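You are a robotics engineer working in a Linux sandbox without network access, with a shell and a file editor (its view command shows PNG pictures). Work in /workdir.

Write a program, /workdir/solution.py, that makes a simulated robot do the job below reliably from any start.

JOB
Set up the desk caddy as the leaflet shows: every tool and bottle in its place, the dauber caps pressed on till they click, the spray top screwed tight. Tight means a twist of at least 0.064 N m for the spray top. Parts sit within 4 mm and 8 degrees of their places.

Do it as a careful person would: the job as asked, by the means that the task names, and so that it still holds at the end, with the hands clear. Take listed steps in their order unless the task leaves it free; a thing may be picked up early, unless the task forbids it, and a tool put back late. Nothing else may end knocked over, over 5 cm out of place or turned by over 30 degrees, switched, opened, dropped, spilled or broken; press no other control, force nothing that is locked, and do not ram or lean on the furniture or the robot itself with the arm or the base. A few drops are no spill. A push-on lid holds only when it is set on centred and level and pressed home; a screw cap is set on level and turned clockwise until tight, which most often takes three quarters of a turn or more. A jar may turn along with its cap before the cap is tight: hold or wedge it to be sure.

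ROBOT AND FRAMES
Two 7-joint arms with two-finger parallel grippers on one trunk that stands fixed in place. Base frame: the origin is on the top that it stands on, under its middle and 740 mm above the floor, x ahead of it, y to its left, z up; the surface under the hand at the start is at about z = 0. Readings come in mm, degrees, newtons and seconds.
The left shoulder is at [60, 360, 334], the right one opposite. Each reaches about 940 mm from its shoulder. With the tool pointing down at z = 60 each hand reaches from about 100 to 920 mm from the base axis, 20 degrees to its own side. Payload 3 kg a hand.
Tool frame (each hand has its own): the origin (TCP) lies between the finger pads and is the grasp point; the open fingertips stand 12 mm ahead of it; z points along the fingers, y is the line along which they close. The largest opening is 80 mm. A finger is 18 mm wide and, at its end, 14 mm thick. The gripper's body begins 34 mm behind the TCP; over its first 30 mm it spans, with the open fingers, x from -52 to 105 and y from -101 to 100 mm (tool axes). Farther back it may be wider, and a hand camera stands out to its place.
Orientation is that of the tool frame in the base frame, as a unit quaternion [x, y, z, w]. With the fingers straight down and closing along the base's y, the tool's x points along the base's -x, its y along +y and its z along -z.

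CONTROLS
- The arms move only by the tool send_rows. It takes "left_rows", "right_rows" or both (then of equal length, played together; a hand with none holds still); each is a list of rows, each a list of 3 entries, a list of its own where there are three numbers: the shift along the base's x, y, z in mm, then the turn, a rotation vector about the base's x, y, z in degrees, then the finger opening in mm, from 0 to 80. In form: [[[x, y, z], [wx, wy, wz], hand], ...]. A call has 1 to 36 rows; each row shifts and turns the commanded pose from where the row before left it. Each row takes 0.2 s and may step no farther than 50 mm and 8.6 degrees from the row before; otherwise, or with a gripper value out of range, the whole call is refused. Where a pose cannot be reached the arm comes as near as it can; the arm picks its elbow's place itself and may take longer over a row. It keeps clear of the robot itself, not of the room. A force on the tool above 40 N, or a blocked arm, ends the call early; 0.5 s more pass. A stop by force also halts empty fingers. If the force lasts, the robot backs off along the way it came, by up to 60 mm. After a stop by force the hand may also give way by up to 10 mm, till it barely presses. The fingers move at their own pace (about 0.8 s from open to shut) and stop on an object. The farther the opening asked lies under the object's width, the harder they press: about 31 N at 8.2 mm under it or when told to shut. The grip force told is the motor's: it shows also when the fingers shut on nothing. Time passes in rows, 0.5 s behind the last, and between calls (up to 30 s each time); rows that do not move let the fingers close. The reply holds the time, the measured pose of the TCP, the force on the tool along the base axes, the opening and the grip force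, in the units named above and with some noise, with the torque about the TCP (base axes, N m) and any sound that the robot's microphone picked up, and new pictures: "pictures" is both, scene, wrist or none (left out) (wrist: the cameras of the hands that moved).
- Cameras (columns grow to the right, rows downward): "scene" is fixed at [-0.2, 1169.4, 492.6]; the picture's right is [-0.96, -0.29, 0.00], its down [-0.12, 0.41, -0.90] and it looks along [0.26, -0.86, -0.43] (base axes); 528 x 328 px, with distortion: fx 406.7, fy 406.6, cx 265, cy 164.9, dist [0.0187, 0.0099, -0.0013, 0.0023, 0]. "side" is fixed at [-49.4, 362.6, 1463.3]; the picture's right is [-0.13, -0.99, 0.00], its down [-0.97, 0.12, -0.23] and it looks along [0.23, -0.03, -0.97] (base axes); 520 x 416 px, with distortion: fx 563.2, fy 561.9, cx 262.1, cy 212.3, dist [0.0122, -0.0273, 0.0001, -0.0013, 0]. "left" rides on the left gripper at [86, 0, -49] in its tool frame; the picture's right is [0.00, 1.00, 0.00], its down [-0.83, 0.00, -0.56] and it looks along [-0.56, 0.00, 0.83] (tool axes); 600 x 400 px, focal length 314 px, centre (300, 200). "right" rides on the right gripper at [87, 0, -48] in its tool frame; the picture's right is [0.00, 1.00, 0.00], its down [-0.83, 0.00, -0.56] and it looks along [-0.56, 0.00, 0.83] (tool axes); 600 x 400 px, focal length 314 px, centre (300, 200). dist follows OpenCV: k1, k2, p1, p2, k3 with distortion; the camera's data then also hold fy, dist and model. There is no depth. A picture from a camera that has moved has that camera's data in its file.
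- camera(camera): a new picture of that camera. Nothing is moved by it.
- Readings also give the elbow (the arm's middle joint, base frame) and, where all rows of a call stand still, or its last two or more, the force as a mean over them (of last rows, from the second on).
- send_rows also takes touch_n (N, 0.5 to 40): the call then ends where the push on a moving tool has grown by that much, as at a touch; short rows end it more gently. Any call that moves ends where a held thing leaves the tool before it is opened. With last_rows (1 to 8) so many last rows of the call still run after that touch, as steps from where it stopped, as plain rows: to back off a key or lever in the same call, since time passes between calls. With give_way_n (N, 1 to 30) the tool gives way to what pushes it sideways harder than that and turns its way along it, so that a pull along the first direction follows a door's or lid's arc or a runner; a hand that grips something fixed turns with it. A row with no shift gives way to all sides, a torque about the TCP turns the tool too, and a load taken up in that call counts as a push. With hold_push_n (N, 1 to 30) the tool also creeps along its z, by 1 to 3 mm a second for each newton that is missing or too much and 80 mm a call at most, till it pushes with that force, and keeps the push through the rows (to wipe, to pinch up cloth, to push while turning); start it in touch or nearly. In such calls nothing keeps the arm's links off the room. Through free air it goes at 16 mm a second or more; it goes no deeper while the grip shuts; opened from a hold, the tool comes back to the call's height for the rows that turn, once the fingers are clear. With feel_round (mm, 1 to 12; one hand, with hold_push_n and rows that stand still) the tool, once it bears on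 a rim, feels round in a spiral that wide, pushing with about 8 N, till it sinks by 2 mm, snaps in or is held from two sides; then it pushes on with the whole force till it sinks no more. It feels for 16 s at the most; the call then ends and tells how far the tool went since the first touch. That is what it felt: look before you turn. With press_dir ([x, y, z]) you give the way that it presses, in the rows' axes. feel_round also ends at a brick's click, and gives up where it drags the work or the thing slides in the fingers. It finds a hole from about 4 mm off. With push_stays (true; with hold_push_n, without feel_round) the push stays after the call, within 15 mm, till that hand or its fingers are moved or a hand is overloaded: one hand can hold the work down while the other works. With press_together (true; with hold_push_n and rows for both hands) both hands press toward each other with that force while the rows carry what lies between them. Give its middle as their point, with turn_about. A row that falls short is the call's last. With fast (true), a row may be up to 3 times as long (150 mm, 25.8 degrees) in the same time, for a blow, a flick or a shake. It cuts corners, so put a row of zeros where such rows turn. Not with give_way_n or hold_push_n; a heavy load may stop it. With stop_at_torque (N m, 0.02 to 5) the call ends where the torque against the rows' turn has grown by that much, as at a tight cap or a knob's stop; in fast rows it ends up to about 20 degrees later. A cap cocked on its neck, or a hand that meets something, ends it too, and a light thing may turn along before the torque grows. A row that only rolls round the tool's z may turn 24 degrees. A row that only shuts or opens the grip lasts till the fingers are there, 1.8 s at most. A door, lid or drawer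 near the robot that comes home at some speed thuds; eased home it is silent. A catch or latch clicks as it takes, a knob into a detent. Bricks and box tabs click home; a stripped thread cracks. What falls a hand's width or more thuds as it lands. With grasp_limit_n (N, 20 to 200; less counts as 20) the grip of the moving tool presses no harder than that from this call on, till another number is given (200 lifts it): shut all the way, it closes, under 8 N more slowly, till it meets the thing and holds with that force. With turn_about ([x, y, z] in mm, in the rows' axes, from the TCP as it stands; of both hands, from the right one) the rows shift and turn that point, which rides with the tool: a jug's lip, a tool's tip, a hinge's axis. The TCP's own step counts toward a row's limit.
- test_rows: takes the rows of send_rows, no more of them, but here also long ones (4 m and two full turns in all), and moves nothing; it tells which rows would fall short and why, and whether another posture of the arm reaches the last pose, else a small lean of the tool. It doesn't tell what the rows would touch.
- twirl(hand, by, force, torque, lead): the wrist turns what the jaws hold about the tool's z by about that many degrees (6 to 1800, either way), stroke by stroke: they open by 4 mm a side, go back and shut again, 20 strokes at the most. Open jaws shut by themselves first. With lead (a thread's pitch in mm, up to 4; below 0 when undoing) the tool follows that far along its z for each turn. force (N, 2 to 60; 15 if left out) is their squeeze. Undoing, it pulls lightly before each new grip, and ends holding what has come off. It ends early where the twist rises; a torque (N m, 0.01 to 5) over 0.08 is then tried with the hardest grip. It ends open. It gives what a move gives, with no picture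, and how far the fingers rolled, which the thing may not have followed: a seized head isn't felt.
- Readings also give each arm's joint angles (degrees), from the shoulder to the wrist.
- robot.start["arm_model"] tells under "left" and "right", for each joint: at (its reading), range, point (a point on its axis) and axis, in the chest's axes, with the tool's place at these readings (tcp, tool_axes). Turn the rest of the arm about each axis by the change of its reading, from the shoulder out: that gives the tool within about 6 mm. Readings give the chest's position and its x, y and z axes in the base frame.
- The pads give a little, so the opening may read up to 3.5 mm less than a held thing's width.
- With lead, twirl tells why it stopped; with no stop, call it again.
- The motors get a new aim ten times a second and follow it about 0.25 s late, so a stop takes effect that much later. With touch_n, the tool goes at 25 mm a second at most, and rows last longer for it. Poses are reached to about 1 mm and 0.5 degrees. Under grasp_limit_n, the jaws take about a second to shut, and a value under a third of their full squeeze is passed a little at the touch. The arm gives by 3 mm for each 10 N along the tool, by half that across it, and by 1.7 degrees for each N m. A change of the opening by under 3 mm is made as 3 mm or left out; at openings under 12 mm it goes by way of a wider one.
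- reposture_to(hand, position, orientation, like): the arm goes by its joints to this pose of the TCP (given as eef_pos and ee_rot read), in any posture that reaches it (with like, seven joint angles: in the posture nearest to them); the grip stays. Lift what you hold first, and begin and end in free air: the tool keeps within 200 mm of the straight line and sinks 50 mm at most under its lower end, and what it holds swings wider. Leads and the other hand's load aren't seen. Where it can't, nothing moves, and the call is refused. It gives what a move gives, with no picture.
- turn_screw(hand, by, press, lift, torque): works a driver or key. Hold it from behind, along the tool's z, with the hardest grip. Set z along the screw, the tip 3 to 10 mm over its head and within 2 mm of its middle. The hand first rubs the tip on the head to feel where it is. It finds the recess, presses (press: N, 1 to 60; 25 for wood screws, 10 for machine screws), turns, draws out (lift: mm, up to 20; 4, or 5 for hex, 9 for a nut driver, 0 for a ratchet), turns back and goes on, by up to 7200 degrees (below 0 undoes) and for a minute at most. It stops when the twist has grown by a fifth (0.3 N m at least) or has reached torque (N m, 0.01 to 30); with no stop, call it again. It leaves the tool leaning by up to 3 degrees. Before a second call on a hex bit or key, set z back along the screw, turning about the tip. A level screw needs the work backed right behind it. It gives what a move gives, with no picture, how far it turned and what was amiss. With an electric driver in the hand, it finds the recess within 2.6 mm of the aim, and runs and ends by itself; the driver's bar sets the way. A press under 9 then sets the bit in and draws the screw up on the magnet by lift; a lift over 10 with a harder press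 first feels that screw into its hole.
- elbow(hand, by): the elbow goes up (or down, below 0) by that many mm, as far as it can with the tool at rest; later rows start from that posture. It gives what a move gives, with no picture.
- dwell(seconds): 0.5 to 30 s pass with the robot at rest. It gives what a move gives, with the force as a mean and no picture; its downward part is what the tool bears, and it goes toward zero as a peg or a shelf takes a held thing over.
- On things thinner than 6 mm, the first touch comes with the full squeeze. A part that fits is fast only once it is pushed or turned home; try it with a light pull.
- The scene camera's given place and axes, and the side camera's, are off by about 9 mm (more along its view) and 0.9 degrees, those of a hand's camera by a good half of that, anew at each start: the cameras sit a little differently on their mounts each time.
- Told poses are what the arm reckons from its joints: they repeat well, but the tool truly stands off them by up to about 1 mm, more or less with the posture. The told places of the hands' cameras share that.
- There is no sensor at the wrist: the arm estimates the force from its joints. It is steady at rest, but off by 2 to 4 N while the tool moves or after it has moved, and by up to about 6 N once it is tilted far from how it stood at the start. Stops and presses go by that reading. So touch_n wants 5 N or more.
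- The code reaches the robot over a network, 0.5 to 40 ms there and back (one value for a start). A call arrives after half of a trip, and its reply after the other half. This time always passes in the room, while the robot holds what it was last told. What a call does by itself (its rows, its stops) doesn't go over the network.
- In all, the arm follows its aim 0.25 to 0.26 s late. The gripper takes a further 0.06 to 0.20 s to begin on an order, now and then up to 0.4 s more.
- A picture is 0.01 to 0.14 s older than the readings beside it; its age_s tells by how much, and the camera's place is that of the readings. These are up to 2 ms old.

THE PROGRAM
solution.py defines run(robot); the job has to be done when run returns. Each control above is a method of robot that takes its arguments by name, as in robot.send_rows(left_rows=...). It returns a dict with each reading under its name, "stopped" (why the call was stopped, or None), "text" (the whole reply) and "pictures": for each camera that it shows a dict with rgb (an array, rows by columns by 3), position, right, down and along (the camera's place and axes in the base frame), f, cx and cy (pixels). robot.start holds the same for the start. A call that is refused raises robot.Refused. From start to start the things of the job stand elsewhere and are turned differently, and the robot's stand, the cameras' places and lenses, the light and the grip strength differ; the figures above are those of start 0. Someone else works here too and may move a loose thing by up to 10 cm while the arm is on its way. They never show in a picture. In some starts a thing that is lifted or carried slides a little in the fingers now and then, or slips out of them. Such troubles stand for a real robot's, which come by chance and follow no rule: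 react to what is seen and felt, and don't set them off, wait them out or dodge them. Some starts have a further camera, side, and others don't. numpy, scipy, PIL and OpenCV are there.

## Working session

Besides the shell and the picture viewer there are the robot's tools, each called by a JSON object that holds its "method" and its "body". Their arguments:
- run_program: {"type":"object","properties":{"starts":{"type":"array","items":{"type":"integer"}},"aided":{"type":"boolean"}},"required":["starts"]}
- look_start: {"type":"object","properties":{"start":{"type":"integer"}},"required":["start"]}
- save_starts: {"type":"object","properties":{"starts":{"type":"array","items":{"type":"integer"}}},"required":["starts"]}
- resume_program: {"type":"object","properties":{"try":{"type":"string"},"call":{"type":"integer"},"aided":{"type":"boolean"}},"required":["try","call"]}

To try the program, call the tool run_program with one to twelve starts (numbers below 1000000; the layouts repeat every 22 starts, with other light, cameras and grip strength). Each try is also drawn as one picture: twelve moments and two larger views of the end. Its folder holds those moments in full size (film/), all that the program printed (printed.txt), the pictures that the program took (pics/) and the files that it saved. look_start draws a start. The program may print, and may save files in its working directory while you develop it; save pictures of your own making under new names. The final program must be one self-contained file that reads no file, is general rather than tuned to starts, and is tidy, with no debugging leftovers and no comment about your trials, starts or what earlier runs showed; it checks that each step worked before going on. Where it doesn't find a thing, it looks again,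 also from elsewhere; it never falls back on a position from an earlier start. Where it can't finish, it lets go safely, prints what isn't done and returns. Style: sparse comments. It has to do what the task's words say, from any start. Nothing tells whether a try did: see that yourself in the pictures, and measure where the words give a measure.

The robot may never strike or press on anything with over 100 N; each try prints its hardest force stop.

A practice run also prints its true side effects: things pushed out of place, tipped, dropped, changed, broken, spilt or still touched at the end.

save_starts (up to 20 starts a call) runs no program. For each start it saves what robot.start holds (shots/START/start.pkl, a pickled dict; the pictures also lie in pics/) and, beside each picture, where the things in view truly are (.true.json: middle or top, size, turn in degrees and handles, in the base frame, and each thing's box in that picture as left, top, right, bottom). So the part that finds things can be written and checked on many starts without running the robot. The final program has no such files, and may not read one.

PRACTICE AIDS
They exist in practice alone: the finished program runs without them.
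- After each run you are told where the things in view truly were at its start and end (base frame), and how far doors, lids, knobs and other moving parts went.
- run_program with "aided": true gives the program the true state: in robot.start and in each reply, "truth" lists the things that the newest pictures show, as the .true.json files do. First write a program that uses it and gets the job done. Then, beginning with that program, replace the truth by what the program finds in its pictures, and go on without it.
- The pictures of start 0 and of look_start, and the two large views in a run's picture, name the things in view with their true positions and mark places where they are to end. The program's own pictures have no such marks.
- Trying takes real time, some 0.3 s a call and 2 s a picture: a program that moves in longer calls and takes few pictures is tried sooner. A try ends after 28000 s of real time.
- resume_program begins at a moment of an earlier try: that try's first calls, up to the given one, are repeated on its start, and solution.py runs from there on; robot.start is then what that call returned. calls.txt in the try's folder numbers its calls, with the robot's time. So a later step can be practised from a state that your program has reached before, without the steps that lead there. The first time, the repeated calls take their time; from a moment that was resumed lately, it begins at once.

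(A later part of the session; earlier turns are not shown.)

```bash
cd /workdir && cat src/10_kin.py src/20_shapes.py
```

```text
import copy
from collections import namedtuple
from contextlib import suppress
from functools import cache
from itertools import combinations, islice, pairwise, product

import cv2
import numpy as np
from scipy import ndimage
from scipy.spatial.transform import Rotation

HANDS = ("left", "right")
UP = np.array([0.0, 0.0, 1.0])
DOWN = np.diag([-1.0, 1.0, -1.0])


# ---------------------------------------------------------------- geometry

def turn(axis, degrees):
    """Rotation about a unit axis; degrees may be an array."""
    k = np.cross(np.eye(3), np.asarray(axis, float))
    a = np.radians(degrees)[..., None, None]
    return np.eye(3) + np.sin(a) * k + (1 - np.cos(a)) * (k @ k)


def rx(degrees):
    return turn((1, 0, 0), degrees)


def ry(degrees):
    return turn((0, 1, 0), degrees)


def rz(degrees):
    return turn((0, 0, 1), degrees)


def rotvec(R):
    return Rotation.from_matrix(R).as_rotvec(degrees=True)


def rotmat(v):
    return Rotation.from_rotvec(v, degrees=True).as_matrix()


def norm(v):
    return np.linalg.norm(v, axis=-1)


def unit(v):
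    return v / np.maximum(norm(v), 1e-9)[..., None]


def aligned(a, b):
    """The smallest rotation that turns one direction into another."""
    return Rotation.align_vectors([b], [a])[0].as_matrix()


def wrap(degrees):
    return (degrees + 180) % 360 - 180


def heading(v):
    return np.degrees(np.arctan2(v[1], v[0]))


class Pose:
    def __init__(self, p=(0, 0, 0), R=np.eye(3)):
        self.p, self.R = np.array(p, float), np.array(R, float)

    def __matmul__(self, other):
        return Pose(self.p + self.R @ other.p, self.R @ other.R)

    def __call__(self, points):
        return np.asarray(points, float) @ self.R.T + self.p

    def inv(self):
        return Pose(-self.p @ self.R, self.R.T)

    def shifted(self, by):
        return Pose(self.p + by, self.R)

    def raised(self, by):
        return self.shifted(UP * by)

    def at_height(self, z):
        return self.raised(z - self.p[2])

    def nudged(self, x):
        """Shifted by x[:3] and turned by x[3:], both in its own axes."""
        return self @ Pose(x[:3], rotmat(x[3:6]))

    def towards(self, other, share):
        return Pose(self.p + share * (other.p - self.p), rotmat(share * rotvec(other.R @ self.R.T)) @ self.R)

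    def tilt(self):
        return np.degrees(np.arccos(np.clip(self.R[2, 2], -1, 1)))


def flat_pose(x, y, z=0.0, yaw=0.0):
    return Pose((x, y, z), rz(yaw))


def tool_axes(yaw, lean=0.0):
    """Fingers down, camera looking towards yaw; a positive lean moves the wrist that way."""
    return rz(yaw) @ ry(lean) @ DOWN


def twist(R):
    """The part of a rotation that goes about z, in degrees."""
    return np.degrees(np.arctan2(R[..., 1, 0] - R[..., 0, 1], R[..., 0, 0] + R[..., 1, 1]))


def steps_between(a, b, mm=45.0, degrees=8.0):
    return max(1, int(np.ceil(max(norm(b.p - a.p) / mm, norm(rotvec(b.R @ a.R.T)) / degrees))))


# ---------------------------------------------------------------- arm model

# link, centre with all joints at zero (from the shoulder), radius
LINK_BALLS = np.array([
    (0, 0, 0, -290, 85), (0, -85, 0, -290, 85), (0, 0, 0, -210, 65), (1, 0, 0, -140, 62),
    (1, 0, -35, -70, 62), (1, 0, -68, 0, 65), (2, 0, 68, 0, 65), (2, 0, 35, 70, 62), (2, 0, 0, 140, 60),
    (3, 0, 0, 215, 58), (3, 40, 30, 275, 56), (3, 82, 55, 316, 58), (4, 82, -55, 316, 58),
    (4, 35, -30, 365, 56), (4, 0, 0, 420, 58), (5, 0, 0, 475, 56), (5, 0, 50, 535, 42), (5, 0, 80, 590, 34),
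    (5, 0, 85, 645, 36), (5, 0, 78, 700, 52), (6, 0, 0, 700, 54), (6, -50, 0, 690, 48), (6, -88, 0, 680, 48),
    (7, -88, 0, 745, 46), (7, -88, 0, 780, 46)], float)
# centre in the tool's frame, radius
HAND_BALLS = np.array([(0, 0, -10, 28), (0, 70, -70, 40), (0, -70, -70, 40), (0, 25, -70, 40), (0, -25, -70, 40),
                       (90, 0, -66, 28), (50, 0, -80, 24), (-35, 0, -64, 24)], float)
BALL_LINKS = np.r_[LINK_BALLS[:, 0], [7] * len(HAND_BALLS)].astype(int)
BALL_RADII = np.r_[LINK_BALLS[:, 4], HAND_BALLS[:, 3]]
IN_HAND = np.arange(len(BALL_RADII)) >= len(LINK_BALLS)


class Chain:
    """Kinematics of one arm; every method takes a batch of postures."""

    def __init__(self, model, chest):
        point, axis = np.array(model["point"], float), unit(np.array(model["axis"], float))
        tcp = np.array(model["tcp"], float)
        for j, angle in enumerate(model["at"]):
            R, c = turn(axis[j], -angle), point[j].copy()
            point[j:], axis[j:], tcp = (point[j:] - c) @ R.T + c, axis[j:] @ R.T, R @ (tcp - c) + c
        self.point, self.axis, self.tcp = point + chest, np.round(axis), tcp + chest
        self.low, self.high = np.array(model["range"], float).T
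        self.shoulder = self.point[0]
        self.centres = np.vstack([LINK_BALLS[:, 1:4] + self.shoulder, HAND_BALLS[:, :3] + self.tcp])

    def links(self, q):
        R, t = [np.tile(np.eye(3), (len(q), 1, 1))], [np.zeros((len(q), 3))]
        for j in range(7):
            pivot = R[-1] @ self.point[j] + t[-1]
            R.append(R[-1] @ turn(self.axis[j], q[:, j]))
            t.append(pivot - R[-1] @ self.point[j])
        return np.stack(R, 1), np.stack(t, 1)

    def tool(self, q):
        R, t = self.links(q)
        return R[:, 7] @ self.tcp + t[:, 7], R[:, 7]

    def balls(self, q):
        R, t = self.links(q)
        return (R[:, BALL_LINKS] @ self.centres[..., None])[..., 0] + t[:, BALL_LINKS]

    def solve(self, q, p, R, rounds):
        """Least-motion steps to the poses, as the robot's own controller makes them."""
        for _ in range(rounds):
            Rs, ts = self.links(q)
            tcp = Rs[:, 7] @ self.tcp + ts[:, 7]
            axes = np.einsum("nkij,kj->nki", Rs[:, :7], self.axis)
            pivots = np.einsum("nkij,kj->nki", Rs[:, :7], self.point) + ts[:, :7]
            J = np.concatenate([np.cross(axes, tcp[:, None] - pivots) / 1000, axes], 2)
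            miss = np.c_[(p - tcp) / 1000, np.radians(rotvec(R @ Rs[:, 7].transpose(0, 2, 1)))]
            gain = np.linalg.solve(J.transpose(0, 2, 1) @ J + 2e-4 * np.eye(6), miss[..., None])
            step = np.degrees(J @ gain)[..., 0]
            q = np.clip(q + step / np.maximum(1, abs(step).max(1) / 20)[:, None], self.low, self.high)
        tcp, axes = self.tool(q)
        return q, (norm(p - tcp) < 1.5) & (norm(rotvec(R @ axes.transpose(0, 2, 1))) < 0.7)

    def postures(self, p, R, swivels=(0, -25, 25, -55, 55, -90, 90)):
        """Several postures for each pose, shaped (poses, swivels, 7), and which of them reach it."""
        p, R = np.repeat(p, len(swivels), 0), np.repeat(R, len(swivels), 0)
        swivel = np.tile(swivels, len(p) // len(swivels))
        sense = self.axis[0, 2]
        wrist = p - 150 * R[:, :, 2] - self.shoulder
        bearing = np.degrees(np.arctan2(wrist[:, 1], wrist[:, 0]))
        far = np.clip((norm(wrist) - 300) / 500, 0, 1)
        q = np.c_[sense * bearing - 0.8 * swivel, -15 + 70 * far, swivel, 160 - 100 * far,
                  0 * far, 35 + 35 * far, 0 * far]
        roll = sense * twist(self.tool(q)[1].transpose(0, 2, 1) @ R)
        middle = (self.low[6] + self.high[6]) / 2
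        q[:, 6] = middle + wrap(roll - middle)
        q, ok = self.solve(q, p, R, 16)
        return q.reshape(-1, len(swivels), 7), ok.reshape(-1, len(swivels))

    def slack(self, q):
        return np.minimum(q - self.low, self.high - q).min(-1)
# ---------------------------------------------------------------- shapes

# mean, then the lower triangle of the spread, of (log red/green, log blue/green, log brightness) over the table's
COLOURS = {
    "table": (0.00, 0.00, -0.10, 0.028, 0.008, 0.021, 0.018, 0.038, 0.280),
    "blue": (0.03, 0.16, 0.37, 0.030, -0.002, 0.023, 0.039, 0.015, 0.224),
    "shade": (-0.02, 0.19, -0.26, 0.084, -0.028, 0.026, 0.288, -0.040, 0.314),
    "wood": (0.37, -0.21, 0.04, 0.051, -0.047, 0.050, 0.026, 0.173, 0.338),
    "white": (0.19, 0.12, 0.58, 0.024, 0.003, 0.025, 0.040, 0.047, 0.125),
    "black": (0.16, 0.07, -1.11, 0.076, 0.015, 0.052, -0.012, 0.041, 0.462),
    "teal": (-0.48, 0.08, -0.50, 0.262, 0.008, 0.044, 0.157, 0.045, 0.221),
    "pink": (0.64, 0.22, -0.18, 0.102, 0.023, 0.038, -0.012, 0.037, 0.228),
    "navy": (0.07, 0.69, -1.03, 0.126, 0.043, 0.211, 0.194, -0.102, 0.257),
    "lilac": (0.31, 0.35, -0.01, 0.051, 0.049, 0.070, -0.008, -0.240, 0.316),
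    "slate": (0.16, 0.30, -0.35, 0.057, 0.011, 0.026, 0.008, 0.056, 0.163),
    "red": (0.55, 0.09, 0.03, 0.266, 0.023, 0.028, -0.206, 0.075, 0.245),
    "pale": (0.26, 0.05, -0.03, 0.042, -0.004, 0.036, 0.017, -0.010, 0.231),
    "rose": (0.34, 0.08, 0.16, 0.042, 0.004, 0.027, -0.024, 0.096, 0.209),
    "steel": (0.21, 0.03, 0.25, 0.044, -0.009, 0.040, 0.028, 0.180, 0.210),
    "cream": (0.25, -0.16, 0.48, 0.055, -0.040, 0.039, -0.040, 0.011, 0.157),
    "mint": (-0.22, -0.05, 0.12, 0.064, 0.014, 0.025, 0.036, 0.116, 0.166),
    "denim": (0.07, 0.28, -0.17, 0.042, -0.029, 0.046, -0.006, 0.073, 0.219),
    "card": (0.21, 0.05, 0.23, 0.035, -0.003, 0.033, 0.022, -0.003, 0.249),
    "ply": (0.32, -0.14, 0.35, 0.040, -0.036, 0.039, -0.021, 0.060, 0.185),
    "frost": (0.15, 0.10, 0.14, 0.039, 0.019, 0.028, 0.093, 0.073, 0.140),
    "tan": (0.16, -0.06, -0.54, 0.083, -0.018, 0.038, -0.049, 0.144, 0.262),
    "mirror": (0.02, -0.02, -0.28, 0.052, 0.008, 0.054, 0.053, 0.095, 0.140),
    "hair": (0.16, 0.06, -0.97, 0.105, 0.036, 0.033, -0.322, 0.076, 0.531),
    "chrome": (0.20, 0.01, -0.00, 0.056, -0.036, 0.062, 0.027, 0.102, 0.255),
    "ivory": (0.21, -0.01, 0.49, 0.042, -0.038, 0.047, -0.035, 0.102, 0.213),
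    "glaze": (0.17, 0.07, -0.12, 0.098, 0.019, 0.049, 0.063, 0.020, 0.280),
    "bore": (0.23, 0.05, -0.25, 0.026, -0.001, 0.024, -0.049, 0.210, 0.322),
}
COLOUR = {name: k for k, name in enumerate([*COLOURS, "any"])}
RAGGED = [COLOUR[name] for name in ("red", "hair")]


def spread_along(counts):
    """Owner of each of sum(counts) samples, and its share of the way along that owner."""
    owner = np.repeat(np.arange(len(counts)), counts)
    return owner, (np.arange(len(owner)) - np.repeat(np.cumsum(counts) - counts, counts) + 0.5) / counts[owner]


class Part:
    """A solid swept along its z from rows of (half width, height, colour from there on); round if it has no depth."""

    def __init__(self, rows, depth=None, corner=0.3, at=Pose(), hollow=False, rim=None):
        self.half, self.z = np.array([row[:2] for row in rows], float).T
        self.depth, self.at, self.hollow = depth, at, hollow
        if not hollow:
            rows = [(0, rows[0][1], rows[0][2]), *rows, (0, rows[-1][1], rows[-1][2])]
        else:
            rows = [(0, rows[0][1], rows[0][2]), *rows, (rows[-1][0] + 0.2, *rows[-1][1:])]
        half, z = np.array([row[:2] for row in rows], float).T[..., None]
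        if depth is None:
            a = np.radians(np.arange(0, 360, 9))
            x, y, facing = half * np.cos(a), half * np.sin(a), a + np.radians(4.5)
        else:
            arc = np.linspace(0, 90, 6) if corner > 1 else np.array([45.0])
            a = np.radians(np.concatenate([arc + quarter for quarter in (0, 90, 180, 270)]))
            side = np.repeat([(1, 1), (-1, 1), (-1, -1), (1, -1)], len(arc), 0).T
            r = np.minimum(half, corner if corner > 1 else 0)
            x, y = side[0] * (half - r) + r * np.cos(a), side[1] * (depth - r) + r * np.sin(a)
            facing = a + (np.roll(a, -1) - a) % (2 * np.pi) / 2
        corners = np.dstack([x, y, z + 0 * x])
        out = np.c_[np.cos(facing), np.sin(facing), 0 * facing]
        rise, flare = np.diff(z, axis=0), (np.diff(corners, axis=0) * out).sum(2)
        flare = np.where(rise == 0, np.diff(half, axis=0), flare)
        normals = unit(out * rise[..., None] - UP * flare[..., None]) * (-1 if hollow else 1)
        self.corners, self.normals = at(corners), normals @ at.R.T
        self.colours = np.array([COLOUR[row[2]] for row in rows[:-1]])[:, None] + np.zeros(len(facing), int)
        if rim:
            self.colours[abs(normals[..., 1]) < 0.9] = COLOUR[rim]

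    def placed(self, pose):
        part = copy.copy(self)
        part.at, part.corners, part.normals = pose @ self.at, pose(self.corners), self.normals @ pose.R.T
        return part

    def holds(self, points, margin=0.0):
        x, y, z = np.moveaxis(self.at.inv()(points), -1, 0)
        half = np.interp(z, self.z, self.half) + margin
        across = np.hypot(x, y) < half if self.depth is None else (abs(x) < half) & (abs(y) < self.depth + margin)
        return across & (z > self.z[0] - margin) & (z < self.z[-1] + margin + 1.1 * self.hollow)

    def faces(self, step):
        """Points over the surface, with normals, colours and the area that each stands for."""
        after = np.roll(self.corners, -1, 1)
        a, b, c, d = (v.reshape(-1, 3) for v in (self.corners[:-1], after[:-1], self.corners[1:], after[1:]))
        wide = np.maximum(1, np.ceil(np.maximum(norm(b - a), norm(d - c)) / step)).astype(int)
        tall = np.maximum(1, np.ceil(np.maximum(norm(c - a), norm(d - b)) / step)).astype(int)
        quad, u = spread_along(wide)
        low, high = (a[quad] + u[:, None] * (b - a)[quad]), (c[quad] + u[:, None] * (d - c)[quad])
        strip, v = spread_along(tall[quad])
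        quad = quad[strip]
        area = norm(np.cross(d - a, c - b)) / (2 * wide * tall)
        return (low[strip] + v[:, None] * (high - low)[strip], self.normals.reshape(-1, 3)[quad],
                self.colours.ravel()[quad], area[quad])

    def edges(self, step, rng):
        """Points along the mesh's edges, with their direction and the normals and colours on both sides."""
        V, N, C = self.corners, self.normals, self.colours
        middle = (V[:-1] + V[1:] + np.roll(V[:-1] + V[1:], -1, 1)) / 4
        rings = V[1:-1], np.roll(V, -1, 1)[1:-1], N[:-1], N[1:], middle[1:] - middle[:-1]
        seams = V[:-1], V[1:], np.roll(N, 1, 1), N, middle - np.roll(middle, 1, 1)
        a, b, n1, n2, across = (np.vstack([p.reshape(-1, 3), q.reshape(-1, 3)]) for p, q in zip(rings, seams))
        c1, c2 = np.r_[C[:-1].ravel(), C.ravel()], np.r_[C[1:].ravel(), C.ravel()]
        bulging = ((n2 - n1) * across).sum(1) > 1e-6
        k, share = spread_along((norm(b - a) / step + rng.random(len(a))).astype(int) * (bulging | (c1 != c2)))
        return a[k] + share[:, None] * (b - a)[k], unit(b - a)[k], n1[k], n2[k], c1[k], c2[k], bulging[k]


def hole(x, y, rows, **shape):
    return Part(rows, at=Pose((x, y, 0)), hollow=True, **shape)


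def block(half_x, half_y, low, high, colour, x=0.0, y=0.0, **shape):
    return Part([(half_x, low, colour), (half_x, high, colour)], half_y, at=Pose((x, y, 0)), **shape)


class Shape:
    """A thing's form and colours. rests: the tilts about its x at which it can stand or lie."""

    def __init__(self, *parts, rests=(0,), order=0, grain=None):
        rng = np.random.default_rng(0)
        self.parts, self.rests, self.order = parts, rests, order
        self.corners = np.vstack([part.corners.reshape(-1, 3) for part in parts])
        self.size = np.ptp(self.corners, axis=0)
        self.grain = grain or float(np.clip(np.sort(self.size)[1] / 5, 3, 14))
        self.height = self.corners[:, 2].max()
        self.centre = UP * self.height / 2
        self.reach = norm(self.corners - self.centre).max()
        P, N, C, area = (np.concatenate(v) for v in zip(*(part.faces(1.6) for part in parts)))
        bare = ~self.holds(P + 0.3 * N) & self.holds(P - 0.3 * N, 0.2)
        self.points = P[bare]
        k = rng.choice(len(P), 400, p=area * bare / (area * bare).sum())
        self.skin = P[k], N[k], C[k]
        self.colour = np.bincount(C[k], 1.05 + N[k, 2]).argmax()
        step = np.clip(self.reach / 40, 1.5, 5)
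        edges = [np.concatenate(v) for v in zip(*(part.edges(step, rng) for part in parts))]
        P, _, n1, n2, c1, c2, bulging = edges
        out = unit(n1 + n2)
        bare = ~self.holds(P + 0.6 * out) & self.holds(P - 0.6 * out, 0.3)
        self.edges = [v[bare & ~np.isin(c1, RAGGED) & ~np.isin(c2, RAGGED)] for v in edges]
        halo = P + out * np.clip(self.reach / 15, 3, 8)
        share = bare * bulging * ~self.holds(halo, 2) * (0.3 + norm(n1 - n2))
        k = rng.choice(len(P), 400, p=share / share.sum())
        self.halo = halo[k], n1[k], n2[k], c1[k]

    def holds(self, points, margin=0.0):
        solid = np.any([part.holds(points, margin) for part in self.parts if not part.hollow], 0)
        return solid & ~np.any([part.holds(points, -margin) for part in self.parts if part.hollow], 0)

    def resting(self, tilt, floor=0.0):
        """Its pose at that tilt on a level floor, with its centre over the origin."""
        R = rx(tilt)
        return Pose((*-(R @ self.centre)[:2], floor - (self.corners @ R[2]).min()), R)


def dauber_shape(body):
    return Shape(Part([(15, 0, "glaze"), (17, 2, "glaze"), (17, 8, body), (17, 53.6, "glaze"), (17, 57, body),
                       (17, 63, body), (13.2, 65, body), (13.2, 71.5, body), (12, 72, "slate"), (11.5, 74, "slate"),
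                       (8.4, 78, "slate")]), rests=(0, 90))


def rod(start, end, radius, colour):
    along = np.subtract(end, start)
    return Part([(radius, 0, colour), (radius, norm(along), colour)], at=Pose(start, aligned(UP, unit(along))))


def well(x, y, radius):
    return hole(x, y, [(radius, FLOOR, "shade"), (radius, 29, "blue")])


def slot(x, y, half_x, half_y):
    return hole(x, y, [(half_x, FLOOR, "shade"), (half_x, 29, "blue")], depth=half_y)


# The leaflet's plan of the caddy: x runs towards the bottles, y to the back.
FLOOR = 6.0
WELLS = {"black dauber": (16, 42, 17.9), "teal dauber": (66, 42, 17.9), "pink dauber": (116, 42, 17.9),
         "spritz bottle": (16, -40, 17.9), "mister": (66, -40, 11.9), "scrubber": (116, -40, 16.4),
         "dome brush": (-108, -43, 20), "cup": (-91, 36, 30)}
SLOTS = {"divider": (-20, 0, 1.7, 55.4), "ruler": (-52, -60, 11.4, 1.8), "creaser": (-52, -24, 9.3, 2.8)}
CUP_HOLES = {"glue pen": (7.55, -13.05, 6.4), "detail brush": (-15.05, 0, 5.6), "mop brush": (7.55, 13.05, 7.1)}
HANDLE = Shape(*(rod(a, b, 3.6, "rose") for a, b in pairwise(
    [(-28, 0, 67), (-43, 0, 67), (-49, 0, 61), (-49, 0, 44), (-43, 0, 38), (-28, 0, 37)])))

SHAPES = {
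    "caddy": Shape(block(145.9, 77.9, 0, 29.7, "blue", corner=8),
                   *(well(*w) for w in WELLS.values()), *(slot(*s) for s in SLOTS.values()), order=1),
    "leaflet": Shape(Part([(210, 0, "any"), (210, 300, "any")], 1), rests=(-30,), order=1),
    "pedestal": Shape(Part([(72, 0, "white"), (70, 100, "white"), (60, 145, "white"), (62, 400, "white")]),
                      block(80, 94, 0, 22, "white", -75), block(75, 72, 0, 100, "white", -75)),
    "mast": Shape(Part([(50, 0, "black"), (50, 50, "black"), (40, 50, "black"), (40, 90, "black")]),
                  block(68, 27, 88, 107, "black", 3), rod((-20, 0, 100), (-190, 0, 800), 24, "black")),
    "holder": Shape(block(68.5, 19.5, 0, 20, "wood", corner=4), order=2),
    "rack": Shape(*(block(108, 5, 0, 14, "wood", y=y) for y in (-45, 45)),
                  *(block(5, 45, 0, 6, "wood", x=x) for x in (-93, 93)),
                  *(block(2, 6, 14, 20, "wood", x + dx, y) for x in (-88, 0, 90) for dx in (-12, 12) for y in (-45, 45)),
                  order=2),
    "divider": Shape(Part([(54.8, 0, "card"), (54.8, 25, "card"), (69, 25, "card"), (72, 27, "card"), (72, 70, "card"),
                           (69, 77, "card"), (62, 80, "card")], 1.5, rim="ply"), rests=(0, 90), order=2),
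    "black dauber": dauber_shape("black"),
    "teal dauber": dauber_shape("teal"),
    "pink dauber": dauber_shape("pink"),
    "cap": Shape(Part([(16, 0, "frost"), (16.1, 17.6, "white"), (14.2, 19, "white")]), rests=(0, 90)),
    "spritz bottle": Shape(Part([(14.8, 0, "navy"), (16.8, 2, "navy"), (16.8, 54, "navy"), (15.2, 60.8, "navy"),
                                 (7.2, 67, "navy"), (7.1, 78.7, "navy")]), rests=(0, 90)),
    "mister": Shape(Part([(9.3, 0, "glaze"), (11, 2, "glaze"), (11, 8, "lilac"), (11, 56, "glaze"), (11, 61, "lilac"),
                          (11, 79, "lilac"), (8.3, 82, "lilac")]), rests=(0, 90)),
    "scrubber": Shape(Part([(13.8, 0, "pale"), (15.6, 2, "pale"), (15.6, 43, "red"), (17, 52, "red"), (15, 59, "red"),
                            (8, 62, "red")]), rests=(0, 90)),
    "spray top": Shape(Part([(11.2, 0, "black"), (11.2, 14.6, "black"), (9.5, 16, "black"), (7.3, 16, "black"),
                             (6.7, 33, "black"), (5.5, 34, "black")]), rests=(105, 0)),
    "dome brush": Shape(Part([(17.8, 0, "tan"), (18, 23, "mirror"), (22.3, 23, "mirror"), (26.1, 29, "mirror"),
                              (25.3, 40, "steel"), (22.8, 46, "steel"), (17, 52, "steel"), (9, 56, "steel"),
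                              (2, 57, "steel")]), rests=(0, 72)),
    "cup": Shape(Part([(26, 0, "rose"), (28.5, 3, "rose"), (29.3, 7.5, "glaze"), (29.4, 26.7, "rose"),
                       (28.7, 70, "rose"), (27.5, 78.3, "rose")]),
                 hole(0, 0, [(25.7, 70, "white"), (25.8, 70, "rose"), (25.8, 78.2, "rose")]),
                 *(hole(x, y, [(r, 12, "bore"), (r, 70, "white")]) for x, y, r in CUP_HOLES.values()),
                 *HANDLE.parts, rests=(0, 90, -90), order=1),
    "glue pen": Shape(Part([(3, 0, "mint"), (5.6, 3, "mint"), (5.6, 86, "white"), (5.6, 120, "white"),
                            (4, 122, "white")]), rests=(90,)),
    "detail brush": Shape(Part([(3, 0, "denim"), (4.8, 3, "denim"), (4.6, 110, "chrome"), (3.5, 130, "hair"),
                                (1, 145, "hair")]), rests=(90,)),
    "mop brush": Shape(Part([(4, 0, "black"), (6, 3, "black"), (6, 112.7, "chrome"), (6.5, 130, "hair"), (11.5, 150, "hair"),
                             (8, 164, "hair")]), rests=(90,)),
    "ruler": Shape(Part([(9, 0, "cream"), (11, 2, "cream"), (11, 148, "cream"), (9, 150, "cream")], 1.5),
                   rests=(90,), order=2),
    "creaser": Shape(Part([(7, 0, "ivory"), (9, 2, "ivory"), (9, 100, "ivory"), (6, 116, "ivory"), (1, 130, "ivory")], 2.5),
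                     rests=(90,), order=2),
}

# How things lie on their stands before the job.
STANDS = {
    "rack": {name: Pose((x, -65, z), rx(-90)) for name, x, z in (
        ("mop brush", 91, 20), ("ruler", 46, 15.5), ("glue pen", 1, 19.6), ("creaser", -42, 16.5),
        ("detail brush", -87, 18.8))},
    "holder": {"divider": Pose((0, 0, 4))},
}
LOADED = {stand: Shape(*SHAPES[stand].parts, *(part.placed(pose) for name, pose in load.items()
                                               for part in SHAPES[name].parts), order=1, grain=6)
          for stand, load in STANDS.items()}

# Where everything belongs, in the leaflet's order, and how deep it goes in there.
Seat = namedtuple("Seat", "host place depth")
DAUBERS = ("black dauber", "teal dauber", "pink dauber")
CAPS = ("first cap", "second cap", "third cap")


def in_caddy(*names):
    return {name: Seat("caddy", flat_pose(*{**WELLS, **SLOTS}[name][:2], FLOOR, 90 * (name == "divider")), 24)
            for name in names}


SEATS = {
    **in_caddy("divider", *DAUBERS),
    **{cap: Seat(dauber, Pose((0, 0, 65.5)), 13) for cap, dauber in zip(CAPS, DAUBERS)},
    **in_caddy("spritz bottle", "mister", "scrubber"),
    "spray top": Seat("spritz bottle", Pose((0, 0, 73.5)), 6),
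    **in_caddy("dome brush", "cup"),
    **{name: Seat("cup", Pose((x, y, 12)), 66) for name, (x, y, _) in CUP_HOLES.items()},
    **in_caddy("creaser", "ruler"),
}
```

```bash
cd /workdir && cat src/30_vision.py src/40_world.py
```

```text
# ---------------------------------------------------------------- vision

TABLE_RGB = np.array([111.0, 136.0, 120.0])
LEVELS = 40
BLIND = LEVELS ** 3
DICE = np.random.default_rng(1)
PAD_EDGES = np.array([[(9, 49.3, -3), (9, 49.3, 7)], [(7, 48.6, -5), (-6, 48.6, -5)]])


def tints(rgb):
    level = np.log((rgb + 8) / (TABLE_RGB + 8))
    return np.stack([level[..., 0] - level[..., 1], level[..., 2] - level[..., 1], level.mean(-1)], -1)


def colour_table(leeway):
    """For each quantised colour, how much more it looks like each of COLOURS than like the table or anything."""
    steps = 400 * ((np.arange(LEVELS) + 0.5) / LEVELS) ** 2
    seen = tints(np.stack(np.meshgrid(steps, steps, steps, indexing="ij"), -1).reshape(-1, 3))
    like = []
    for model in COLOURS.values():
        spread = np.zeros((3, 3))
        spread[np.tril_indices(3)] = model[3:]
        spread = np.linalg.cholesky(spread @ spread.T + np.diag(leeway) ** 2 * bool(like))
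        off = np.linalg.solve(spread, (seen - model[:3]).T)
        like.append((1 + (off ** 2).sum(0) / 8) ** -5.5 / np.linalg.det(spread))
    like = np.array(like).T
    odds = like / (like + like[:, :1] * (np.arange(len(COLOURS)) > 0) + 12)
    odds[:, 0] = like[:, 0] / (like[:, 0] + 12)
    odds = np.c_[odds, 1 - odds[:, 0]]
    return np.vstack([odds, 0 * odds[:1]]).astype(np.float32)


LIKENESS, LENIENT = colour_table((0, 0, 0)), colour_table((0.03, 0.03, 0.25))


class Camera:
    def __init__(self):
        self.error, self.doubt, self.tables = Pose(), (4, 4, 10, 0.5, 0.5, 0.5), []

    def balance(self, rgb):
        """Evens out cast and exposure by the desk's green. The first pictures settle the cast."""
        pixels = cv2.resize(rgb, None, fx=0.2, fy=0.2, interpolation=cv2.INTER_AREA).reshape(-1, 3).astype(float)
        settled = len(self.tables) >= 6
        tint, table = tints(pixels), np.median(self.tables, 0) if settled else TABLE_RGB
        for within in (0.045,) if settled else (0.14, 0.07, 0.05):
            green = (norm(tint[:, :2] - tints(table)[:2]) < within) & (abs(tint[:, 2]) < 0.9)
            if green.mean() > 0.04:
                seen = np.percentile(pixels[green], 60, axis=0)
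                table = table * seen.sum() / table.sum() if settled else seen
        if not settled:
            self.tables.append(table)
        return rgb * (TABLE_RGB / table).astype(np.float32)


class View:
    def __init__(self, picture, camera, screens=()):
        rgb, self.camera = np.ascontiguousarray(picture["rgb"]), camera
        self.f, self.middle = picture["f"], np.array([picture["cx"], picture["cy"]]) - 0.5
        if "dist" in picture:
            K = np.array([[self.f, 0, self.middle[0]], [0, picture["fy"], self.middle[1]], [0, 0, 1]])
            rgb = cv2.undistort(rgb, K, np.asarray(picture["dist"], float))
        axes = np.array([picture["right"], picture["down"], picture["along"]], float).T
        self.told = Pose(picture["position"], Rotation.from_matrix(axes).as_matrix())
        self.rgb = rgb
        level = np.sqrt(cv2.GaussianBlur(camera.balance(rgb), (0, 0), 0.7) / 400)
        self.code = (np.minimum(level * LEVELS, LEVELS - 1).astype(int) @ [LEVELS ** 2, LEVELS, 1]).astype(np.uint16)
        self.code[[0, -1]] = self.code[:, [0, -1]] = BLIND
        self.code = self.without(*screens).code

    def without(self, *screens, edge=9):
        """The same view, blind wherever one of these clouds of points shows."""
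        view = copy.copy(self)
        view.code = self.code.copy()
        for points in screens:
            uv, depth = self.project(points)
            if (depth > 5).any():
                hull = cv2.convexHull(uv[depth > 5].astype(np.int32))
                cv2.fillConvexPoly(view.code, hull, BLIND)
                cv2.polylines(view.code, [hull], True, BLIND, edge)
        return view

    @property
    def pose(self):
        return self.told @ self.camera.error

    def flatten(self, local):
        depth = local[..., 2]
        return local[..., :2] * (self.f / np.maximum(depth, 1e-3))[..., None] + self.middle, depth

    def project(self, points):
        return self.flatten(self.pose.inv()(points))

    def sample(self, image, uv):
        rows, columns = image.shape
        return image[np.clip(uv[..., 1] + 0.5, 0, rows - 1).astype(int),
                     np.clip(uv[..., 0] + 0.5, 0, columns - 1).astype(int)]

    def codes(self, uv):
        return self.sample(self.code, uv)


def match(shape, p, R, views, count=160):
    """How well poses fit the pictures: the right colours within the outline, and not around it."""
    P, N, C = (v[:count] for v in shape.skin)
    H, n1, n2, tint = (v[:count] for v in shape.halo)
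    total, weight = np.zeros(len(p)), np.zeros(len(p))
    for view in views:
        camera = view.pose
        uv, depth = view.project(p + R @ shape.centre)
        slack = shape.reach * view.f / np.maximum(depth, 1)
        k = np.flatnonzero((depth > 10) & (abs(uv - view.middle) < view.middle + slack[:, None]).all(1))
        axes = (R[k].transpose(0, 2, 1) @ camera.R).astype(np.float32)
        origin = ((p[k] - camera.p) @ camera.R).astype(np.float32)[:, None]
        eye = np.einsum("nji,nj->ni", R[k], camera.p - p[k])
        far = norm(eye - shape.centre)[:, None]

        def share(points, heed, *colours):
            code = view.codes(view.flatten(points.astype(np.float32) @ axes + origin)[0])
            shown, like = heed * (code != BLIND), np.max([LIKENESS[code, c] for c in colours], 0)
            return (like * shown).sum(1) / (shown.sum(1) + 1e-6), shown.sum(1) / (heed.sum(1) + 1e-6)

        inside, shown = share(P, np.maximum(eye @ N.T - (N * P).sum(1), 0) / far, C)
        limb = (eye @ n1.T - (n1 * H).sum(1) + 3) * (eye @ n2.T - (n2 * H).sum(1) + 3) < 0.06 * far ** 2
        around, _ = share(H, limb, tint, shape.colour)
        heed = shown ** 2 * (300 / np.maximum(far[:, 0], 150))
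        total[k] += heed * (inside - 0.7 * around)
        weight[k] += heed
    return total / (weight + 0.1)


def shake(pose, frame, x):
    """Copies of a pose, each shifted and turned by a row of x in the axes of frame."""
    turns = frame.R @ rotmat(x[:, 3:]) @ frame.R.T
    return frame.p + x[:, :3] @ frame.R.T + turns @ (pose.p - frame.p), turns @ pose.R


def polish(shape, pose, views, sigma, frame=None, rounds=5, count=120):
    frame = frame or Pose(pose(shape.centre))
    best, sigma = np.zeros(6), np.asarray(sigma, float)
    for level in 0.62 ** np.arange(rounds):
        x = best + level * sigma * DICE.normal(size=(count, 6)) * (np.arange(count) > 0)[:, None]
        score = match(shape, *shake(pose, frame, x), views)
        score -= 0.004 * ((x / np.maximum(sigma, 1e-6)) ** 2).sum(1)
        best = x[np.argsort(-score)[:3 if level > 0.3 else 8]].mean(0)
    p, R = shake(pose, frame, best[None])
    return Pose(p[0], R[0]), match(shape, p, R, views, 400)[0]


def search(shape, views, low, high, rests, allowed, keep=3):
    """The best allowed places for a shape within a rectangle, as (score, pose); rests are poses over the origin."""
    step = shape.grain
    grid = np.mgrid[low[0]:high[0]:step, low[1]:high[1]:step, 0:1].reshape(3, -1).T
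    grid = grid[allowed(grid)]
    P, _, C = shape.skin
    found = []
    for rest in rests:
        anchor = P[norm(P - shape.centre).argmin()] if not shape.holds(shape.centre) else shape.centre
        alike = LIKENESS[:, np.flatnonzero(np.bincount(C) > 20)].max(1)
        codes = np.array([view.codes(view.project(grid + rest(anchor) * UP)[0]) for view in views])
        evidence = alike[codes].sum(0) / ((codes != BLIND).sum(0) + 0.3)
        cells = np.argsort(-evidence)[:1500]
        cells = grid[cells[evidence[cells] > 0.3]]
        span = norm((rest(shape.corners) - rest(anchor))[:, :2]).max()
        turning = shape.order > 0 or 1 < rest.tilt() < 179
        yaws = np.arange(0, 360, np.clip(np.degrees(2 * step / span), 5, 30)) if turning else np.zeros(1)
        R = np.tile(rz(yaws), (len(cells), 1, 1))
        p = np.repeat(cells, len(yaws), 0) + R @ (rest.p - rest(anchor) * (1, 1, 0))
        R = R @ rest.R
        for count, left in ((30, 4000), (80, 400), (160, 300)):
            if len(p) > left or count == 160:
                score = np.concatenate([match(shape, p[i:i + 8000], R[i:i + 8000], views, count)
                                        for i in range(0, max(len(p), 1), 8000)])
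                k = np.argsort(-score)[:left]
                p, R = p[k], R[k]
        sigma = (step, step, 0, 0, 0, np.degrees(1.5 * step / span) * turning)
        for _ in range(keep):
            if len(p):
                pose, score = polish(shape, Pose(p[0], R[0]), views, sigma, rounds=4, count=60)
                found.append((score, pose))
                other = norm(p + R @ shape.centre - pose(shape.centre)) > 0.6 * np.sort(shape.size)[1] + 5
                other |= turning & ((R * pose.R).sum((1, 2)) < 1.5)
                other[0] = False
                p, R = p[other], R[other]
    return sorted(found, key=lambda f: -f[0])


def outline(shape, pose, view, hidden=None):
    """The edges of a shape that a view shows: points, their outward image normals, and the colours on both sides."""
    P, T, n1, n2, c1, c2, bulging = shape.edges
    ray = unit(pose.inv()(view.pose.p) - P)
    f1, f2 = (n1 * ray).sum(1), (n2 * ray).sum(1)
    limb = bulging & (f1 * f2 < 0)
    crease = (np.minimum(f1, f2) > 0.15) & ((c1 != c2) | ((n1 * n2).sum(1) < 0.6))
    k = np.flatnonzero((limb | crease) & (abs((T * ray).sum(1)) < 0.97))
    path = P[k, None] + ray[k, None] * np.geomspace(1.5, 2 * shape.reach, 14)[:, None]
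    k = k[~shape.holds(path, -0.25).any(1)]
    if hidden:
        k = k[~hidden(pose(P[k]), view.pose.p)]
    P, T, ray, n1, n2, limb = P[k], T[k], ray[k], n1[k], n2[k], limb[k]
    across = unit(np.cross(T, ray))
    away = np.where(limb[:, None], n1 + n2, (n2 - n1) * np.where(bulging[k], 1, -1)[:, None])
    flat = norm(away) < 1e-3
    away[flat] = UP
    across *= np.where((across * away).sum(1) < 0, -1, 1)[:, None]
    first = ~limb | (f1[k] > 0)
    inner = np.where(first, c1[k], c2[k])
    outer = np.where(limb, np.where(first, c2[k], c1[k]), c2[k])
    outer[limb & (outer != COLOUR["shade"])] = -1
    uv = view.project(pose(P))[0]
    along = unit(view.project(pose(P + 0.1 * T))[0] - uv)
    normal = along[:, ::-1] * (-1, 1)
    normal *= np.sign(((view.project(pose(P + 0.1 * across))[0] - uv) * normal).sum(1))[:, None]
    shown = (view.codes(uv + 4 * normal) != BLIND) & (view.codes(uv - 4 * normal) != BLIND)
    return pose(P)[shown], normal[shown], inner[shown], outer[shown]


def find_edges(view, uv, normal, inner, outer, reach):
    """Offset along each normal to the likeliest edge within reach pixels, and its clarity."""
    s = np.arange(-np.ceil(reach) - 3, np.ceil(reach) + 3.1, 0.5)
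    line = uv[:, None] + s[:, None] * normal[:, None]
    profile = 0
    for side in (-1.2, 0, 1.2):
        at = (line + side * normal[:, None, ::-1] * (-1, 1)).astype(np.float32)
        profile = profile + cv2.remap(view.rgb, at[..., 0], at[..., 1], cv2.INTER_LINEAR).astype(np.float32) / 3
    profile = ndimage.gaussian_filter1d(profile, 1.2, axis=1)
    slope = profile[:, 7:-5] - profile[:, 5:-7]
    slope = norm(slope - 0.6 * slope.mean(2, keepdims=True)) / np.sqrt(profile[:, 6:-6].mean(2) + 30)
    code = view.codes(line)
    own = LENIENT[code, inner[:, None]]
    beyond = np.where((outer >= 0)[:, None], LENIENT[code, outer[:, None]], 1 - own)
    clarity = slope / (slope + 0.6) * (0.3 + 0.7 * own[:, 1:-11]) * (0.3 + 0.7 * beyond[:, 11:-1])
    s = s[6:-6]
    peak = np.zeros_like(slope, bool)
    peak[:, 1:-1] = (slope[:, 1:-1] >= slope[:, :-2]) & (slope[:, 1:-1] > slope[:, 2:]) & (slope[:, 1:-1] > 0.2)
    k = np.clip((peak * clarity * np.exp(-0.7 * (s / reach) ** 2)).argmax(1), 1, len(s) - 2)
    i = np.arange(len(k))
    before, top, after = slope[i, k - 1], slope[i, k], slope[i, k + 1]
    return s[k] + 0.25 * (before - after) / np.minimum(before - 2 * top + after, -1e-6), (peak * clarity)[i, k]


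def image_pull(view, uv, depth, normal):
    """How many pixels points move along their image normals for each mm along the camera's axes."""
    return np.c_[normal * view.f, -(normal * (uv - view.middle)).sum(1)] / depth[:, None]


def place_by_fingers(views):
    """Finds a camera's place on the hand from where the open fingers' dark pads meet their light shells."""
    grey = np.median([view.rgb.mean(2) for view in views], 0).astype(np.float32)
    view, s = views[0], np.arange(-30, 30.1, 0.25)
    for _ in range(3):
        A, b = [], []
        for ends, side in product(PAD_EDGES, (-1, 1)):
            uv, depth = view.project(view.tool(np.linspace(*ends * (1, side, 1), 15)))
            normal = unit(uv[-1] - uv[0])[::-1] * (-1, 1)
            normal *= np.sign(normal[0]) * side
            at = (uv[:, None] + s[:, None] * normal).astype(np.float32)
            profile = cv2.remap(grey, at[..., 0], at[..., 1], cv2.INTER_LINEAR).mean(0)
            slope = ndimage.gaussian_filter1d(profile, 4, order=1)
            weight = np.maximum(slope - 0.7 * slope.max(), 0)
            A.append(image_pull(view, uv, depth, np.tile(normal, (len(uv), 1))).mean(0))
            b.append(weight @ s / (weight.sum() + 1e-9))
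        view.camera.error = view.camera.error @ Pose(-np.linalg.lstsq(A, b, rcond=None)[0])
    view.camera.doubt = (0.02, 0.02, 0.02, 0.5, 0.5, 0.5)


def fit(shape, pose, views, sigma, frame=None, hidden=None, slack=2.5, cameras=()):
    """Pose that lays the shape's edges on those in the pictures, and the share of them that it finds there.

    sigma: how far it may be off, along and about the axes of frame; slack: the first error allowed for, in mm.
    The mounting errors of the given cameras are fitted along with it."""
    frame = frame or Pose(pose(shape.centre))
    local, errors = frame.inv() @ pose, [camera.error for camera in cameras]
    prior = 1 / np.maximum(np.concatenate([sigma, *(camera.doubt for camera in cameras)]), 1e-4) ** 2
    x, support = np.zeros(len(prior)), 0.0
    for level in np.geomspace(slack, 0.4, 3 + int(slack > 1.6) + int(slack > 5)):
        A, b, w, reaches = [], [], [], []
        for view in views:
            P, normal, inner, outer = outline(shape, pose, view, hidden)
            if len(P) < 6:
                continue
            uv, depth = view.project(P)
            reach = max(2.0, level * view.f / np.median(depth) + 1)
            offset, clarity = find_edges(view, uv, normal, inner, outer, reach)
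            g = image_pull(view, uv, depth, normal)
            pull = g @ view.pose.R.T @ frame.R
            rows = [pull, np.radians(np.cross((P - frame.p) @ frame.R - x[:3], pull))]
            for camera in cameras:
                rows += [v * (camera is view.camera) for v in (-g, -np.radians(np.cross(view.pose.inv()(P), g)))]
            A.append(np.hstack(rows))
            b.append(offset)
            w.append(clarity)
            reaches.append(np.full(len(P), reach))
        if not A:
            break
        A, b, w, reaches = (np.concatenate(v) for v in (A, b, w, reaches))
        step = np.zeros(len(x))
        for share in (0.8, 0.5, 0.35, 0.3, 0.3):
            heed = 0.6 * w / (1 + ((b - A @ step) / (share * reaches)) ** 2) ** 2
            step = np.linalg.solve(A.T @ (heed[:, None] * A) + np.diag(prior), A.T @ (heed * b) - prior * x)
        x += step
        pose = frame.nudged(x) @ local
        for k, camera in enumerate(cameras):
            camera.error = errors[k].nudged(x[6 + 6 * k:])
        support = np.mean((abs(b - A @ step) < 1.2) & (w > 0.08))
    return pose, support
# ---------------------------------------------------------------- world

CELL, COARSE = 2.0, 5
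GRID_LOW, GRID_SIZE = np.array([-400.0, -1100.0]), np.array([650, 1100])
DESK = np.array([-40.0, -850.0]), np.array([720.0, 900.0])


def cells(points):
    return tuple(np.moveaxis(np.clip((points[..., :2] - GRID_LOW) / CELL, 0, GRID_SIZE - 1).astype(int), -1, 0))


def widen(heights, mm):
    n = int(round(mm / CELL))
    square = int(round(0.41 * n))
    heights = cv2.dilate(heights, np.ones((2 * square + 1,) * 2, np.uint8))
    return cv2.dilate(heights, cv2.getStructuringElement(cv2.MORPH_CROSS, (3, 3)), iterations=n - square)


def stamp(heights, points):
    np.maximum.at(heights, cells(points), points[:, 2].astype(np.float32))


class Relief:
    """The height of whatever stands on the desk. What is clear of it stays clear when it is lifted."""

    def __init__(self, heights):
        self.widened = {0: heights}

    def height(self, points, margin=0):
        if margin not in self.widened:
            self.widened[margin] = widen(self.widened[0], margin)
        return self.widened[margin][cells(points)]

    def hides(self, points, eye):
        path = points[:, None] + unit(eye - points)[:, None] * np.arange(3, 200, 2.5)[:, None]
        nearer = norm(path - points[:, None]) < norm(eye - points)[:, None]
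        return (nearer & (path[..., 2] < self.height(path) - 1.5)).any(1)


def by_handle(pose, views):
    """The cup's pose, turned to where its handle shows."""
    views = [view.without(pose(SHAPES["cup"].parts[0].corners.reshape(-1, 3)), edge=1) for view in views]
    yaws = np.arange(0, 360, 3.0)
    score = match(HANDLE, np.tile(pose.p, (len(yaws), 1)), pose.R @ rz(yaws), views)
    best = score.argmax() if score.max() > max(score[0], 0.05) + 0.1 else 0
    return pose @ flat_pose(0, 0, 0, yaws[best])


class Thing:
    def __init__(self, name):
        self.name, self.kind = name, "cap" if name in CAPS else name
        self.shape = SHAPES[self.kind]
        self.pose = self.host = self.last_place = None
        self.fast = self.doubted = False

    @property
    def centre(self):
        return self.pose(self.shape.centre)

    @property
    def seated(self):
        return self.host is not None and self.name in SEATS and self.host.name == SEATS[self.name].host


class World:
    def __init__(self, shoulders):
        self.things = {name: Thing(name) for name in ("caddy", "leaflet", *STANDS, *SEATS)}
        self.wall = 630.0
        self.robot = np.zeros(GRID_SIZE, np.float32)
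        stamp(self.robot, SHAPES["mast"].points)
        for shoulder in shoulders:
            stamp(self.robot, SHAPES["pedestal"].points + shoulder * (1, 1, 0))
        self.clutter = np.full(GRID_SIZE, 280, np.float32)
        self.bulk = np.zeros(GRID_SIZE, bool)

    def __getitem__(self, name):
        return self.things[name]

    def riders(self, host):
        direct = [thing for thing in self.things.values() if thing.host is host]
        return direct + [rider for thing in direct for rider in self.riders(thing)]

    def move(self, thing, pose):
        """Gives a thing a new pose; whatever stands in it goes along."""
        for rider in self.riders(thing):
            rider.pose = pose @ thing.pose.inv() @ rider.pose
        thing.pose = pose

    def place(self, thing, pose):
        """Notes a thing that has turned up somewhere new."""
        if thing.name in SEATS or thing.pose is None:
            self.lose(thing, pose.p)
        else:
            self.move(thing, pose)
        thing.pose, thing.doubted, thing.fast = pose, False, False
        self.explain_clutter(thing)

    def lose(self, thing, near):
        for lost in (*self.riders(thing), thing):
            lost.pose, lost.host, lost.last_place, lost.doubted = None, None, near, False

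    def seat(self, thing):
        """Where a thing belongs, once its host is in place too."""
        host = self[SEATS[thing.name].host]
        return (self.seat(host) if host.name in SEATS and not host.seated else host.pose) @ SEATS[thing.name].place

    def relief(self, *without, clutter=True, as_seated=()):
        heights = self.robot.copy()
        if clutter:
            heights = np.maximum(heights, self.clutter)
            heights[int((self.wall - GRID_LOW[0]) / CELL):] = 2000
        for thing in self.things.values():
            if thing in as_seated:
                stamp(heights, self.seat(thing)(thing.shape.points))
            elif thing.pose is not None and thing not in without:
                stamp(heights, thing.pose(thing.shape.points))
        return Relief(heights)

    def map_clutter(self, views):
        """Outlines, from the bare desk that shows around it, all that is neither desk nor a known thing."""
        step, levels = CELL * COARSE, np.arange(0, 290, 20.0)
        size = GRID_SIZE // COARSE
        floor = np.dstack([*np.meshgrid(*(GRID_LOW[k] + step * (np.arange(size[k]) + 0.5) for k in (0, 1)), indexing="ij"),
                           np.zeros(size)])
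        voxels = floor[:, :, None] + levels[:, None] * UP
        free = np.zeros(voxels.shape[:3], bool)
        for view in views:
            bare = cv2.erode((LIKENESS[view.code, 0] > 0.5).astype(np.uint8), np.ones((3, 3), np.uint8))
            uv, depth = view.project(voxels)
            free |= (view.sample(bare, uv) > 0) & (depth > 0)
        known = self.relief(clutter=False).height(floor, 16) > 0
        strange = cv2.morphologyEx((~free[..., 0] & ~known).astype(np.uint8), cv2.MORPH_OPEN, np.ones((2, 2), np.uint8),
                                   anchor=(0, 0))
        strange[floor[..., 0] < DESK[0][0]] = 0
        heights = strange * np.minimum(np.cumprod(~free, 2).sum(2) * 20 + 10, 280)
        bulk = cv2.morphologyEx(strange, cv2.MORPH_OPEN, np.ones((9, 9), np.uint8))
        self.clutter, bulk = (np.kron(v, np.ones((COARSE, COARSE))).astype(np.float32) for v in (heights, bulk))
        self.clutter, self.bulk = widen(self.clutter, 6), widen(bulk, 8) > 0

    def explain_clutter(self, thing):
        """Takes a thing that has been found out of the clutter."""
        footprint = np.zeros(GRID_SIZE, np.float32)
        footprint[cells(thing.pose(thing.shape.points))] = 1
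        self.clutter[(widen(footprint, 40) > 0) & ~self.bulk] = 0

    def likeness(self, thing, pose, views, relief):
        """How far the thing's colours show where it would be seen, and how much of it would be seen."""
        P, N, C = thing.shape.skin
        total = weight = 0.0
        for view in views:
            eye = view.pose.p
            ray = unit(pose.inv()(eye) - P)
            uv, depth = view.project(pose(P))
            code = view.codes(uv)
            k = np.flatnonzero(((ray * N).sum(1) > 0.2) & (code != BLIND) & (depth > 10))
            path = P[k, None] + ray[k, None] * np.geomspace(2, 2 * thing.shape.reach, 10)[:, None]
            k = k[~thing.shape.holds(path).any(1) & ~relief.hides(pose(P[k]), eye)]
            total, weight = total + LENIENT[code[k], C[k]].sum(), weight + len(k)
        return total / max(weight, 1), weight / len(P)

    def settle(self, thing, pose, views, relief, slack=3.0):
        """Fits a thing that rests on a level floor; gives its pose and how sure it is."""
        turning = thing.shape.order > 0 or pose.tilt() > 20
        if thing.kind == "cup" and pose.tilt() < 20:
            pose = by_handle(fit(thing.shape, pose, views, (slack, slack, 0, 0, 0, 0), slack=slack)[0], views)
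        sigma = (slack, slack, 0.3, 0.1, 0.1, 60 * slack / thing.shape.reach * turning)
        fitted, support = fit(thing.shape, pose, views, sigma, hidden=relief.hides, slack=slack)
        R = rz(twist(fitted.R @ pose.R.T)) @ pose.R
        level = Pose(fitted(thing.shape.centre) - R @ thing.shape.centre, R).at_height(pose.p[2])
        return level, support * self.likeness(thing, fitted, views, relief)[0]

    def find(self, thing, views, area=DESK, rests=None, shape=None):
        """The likeliest place of a thing that nothing else is known to take up, and how sure it is."""
        shape = shape or thing.shape
        relief = self.relief(thing, *self.riders(thing), clutter=False)
        rests = rests or [shape.resting(shape.rests[0])]
        floor = max(rest(shape.corners)[:, 2].min() for rest in rests)

        def allowed(points):
            borne = (relief.height(points) < floor + 4) & (relief.height(points, 20) > floor - 4)
            return borne & ~(self.bulk[cells(points)] & (shape.reach < 150))

        best = None, 0.0
        for score, pose in search(shape, views, *area, rests, allowed)[:4]:
            skin = pose(shape.skin[0])
            if np.mean(skin[:, 2] < relief.height(skin) - 3) < 0.15 and score > 0.15:
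                model = copy.copy(thing)
                model.shape = shape
                pose, sure = self.settle(model, pose, views, relief, max(4.0, shape.reach / 12))
                if np.sqrt(sure * score) > best[1]:
                    best = pose, np.sqrt(sure * score)
        return best
```

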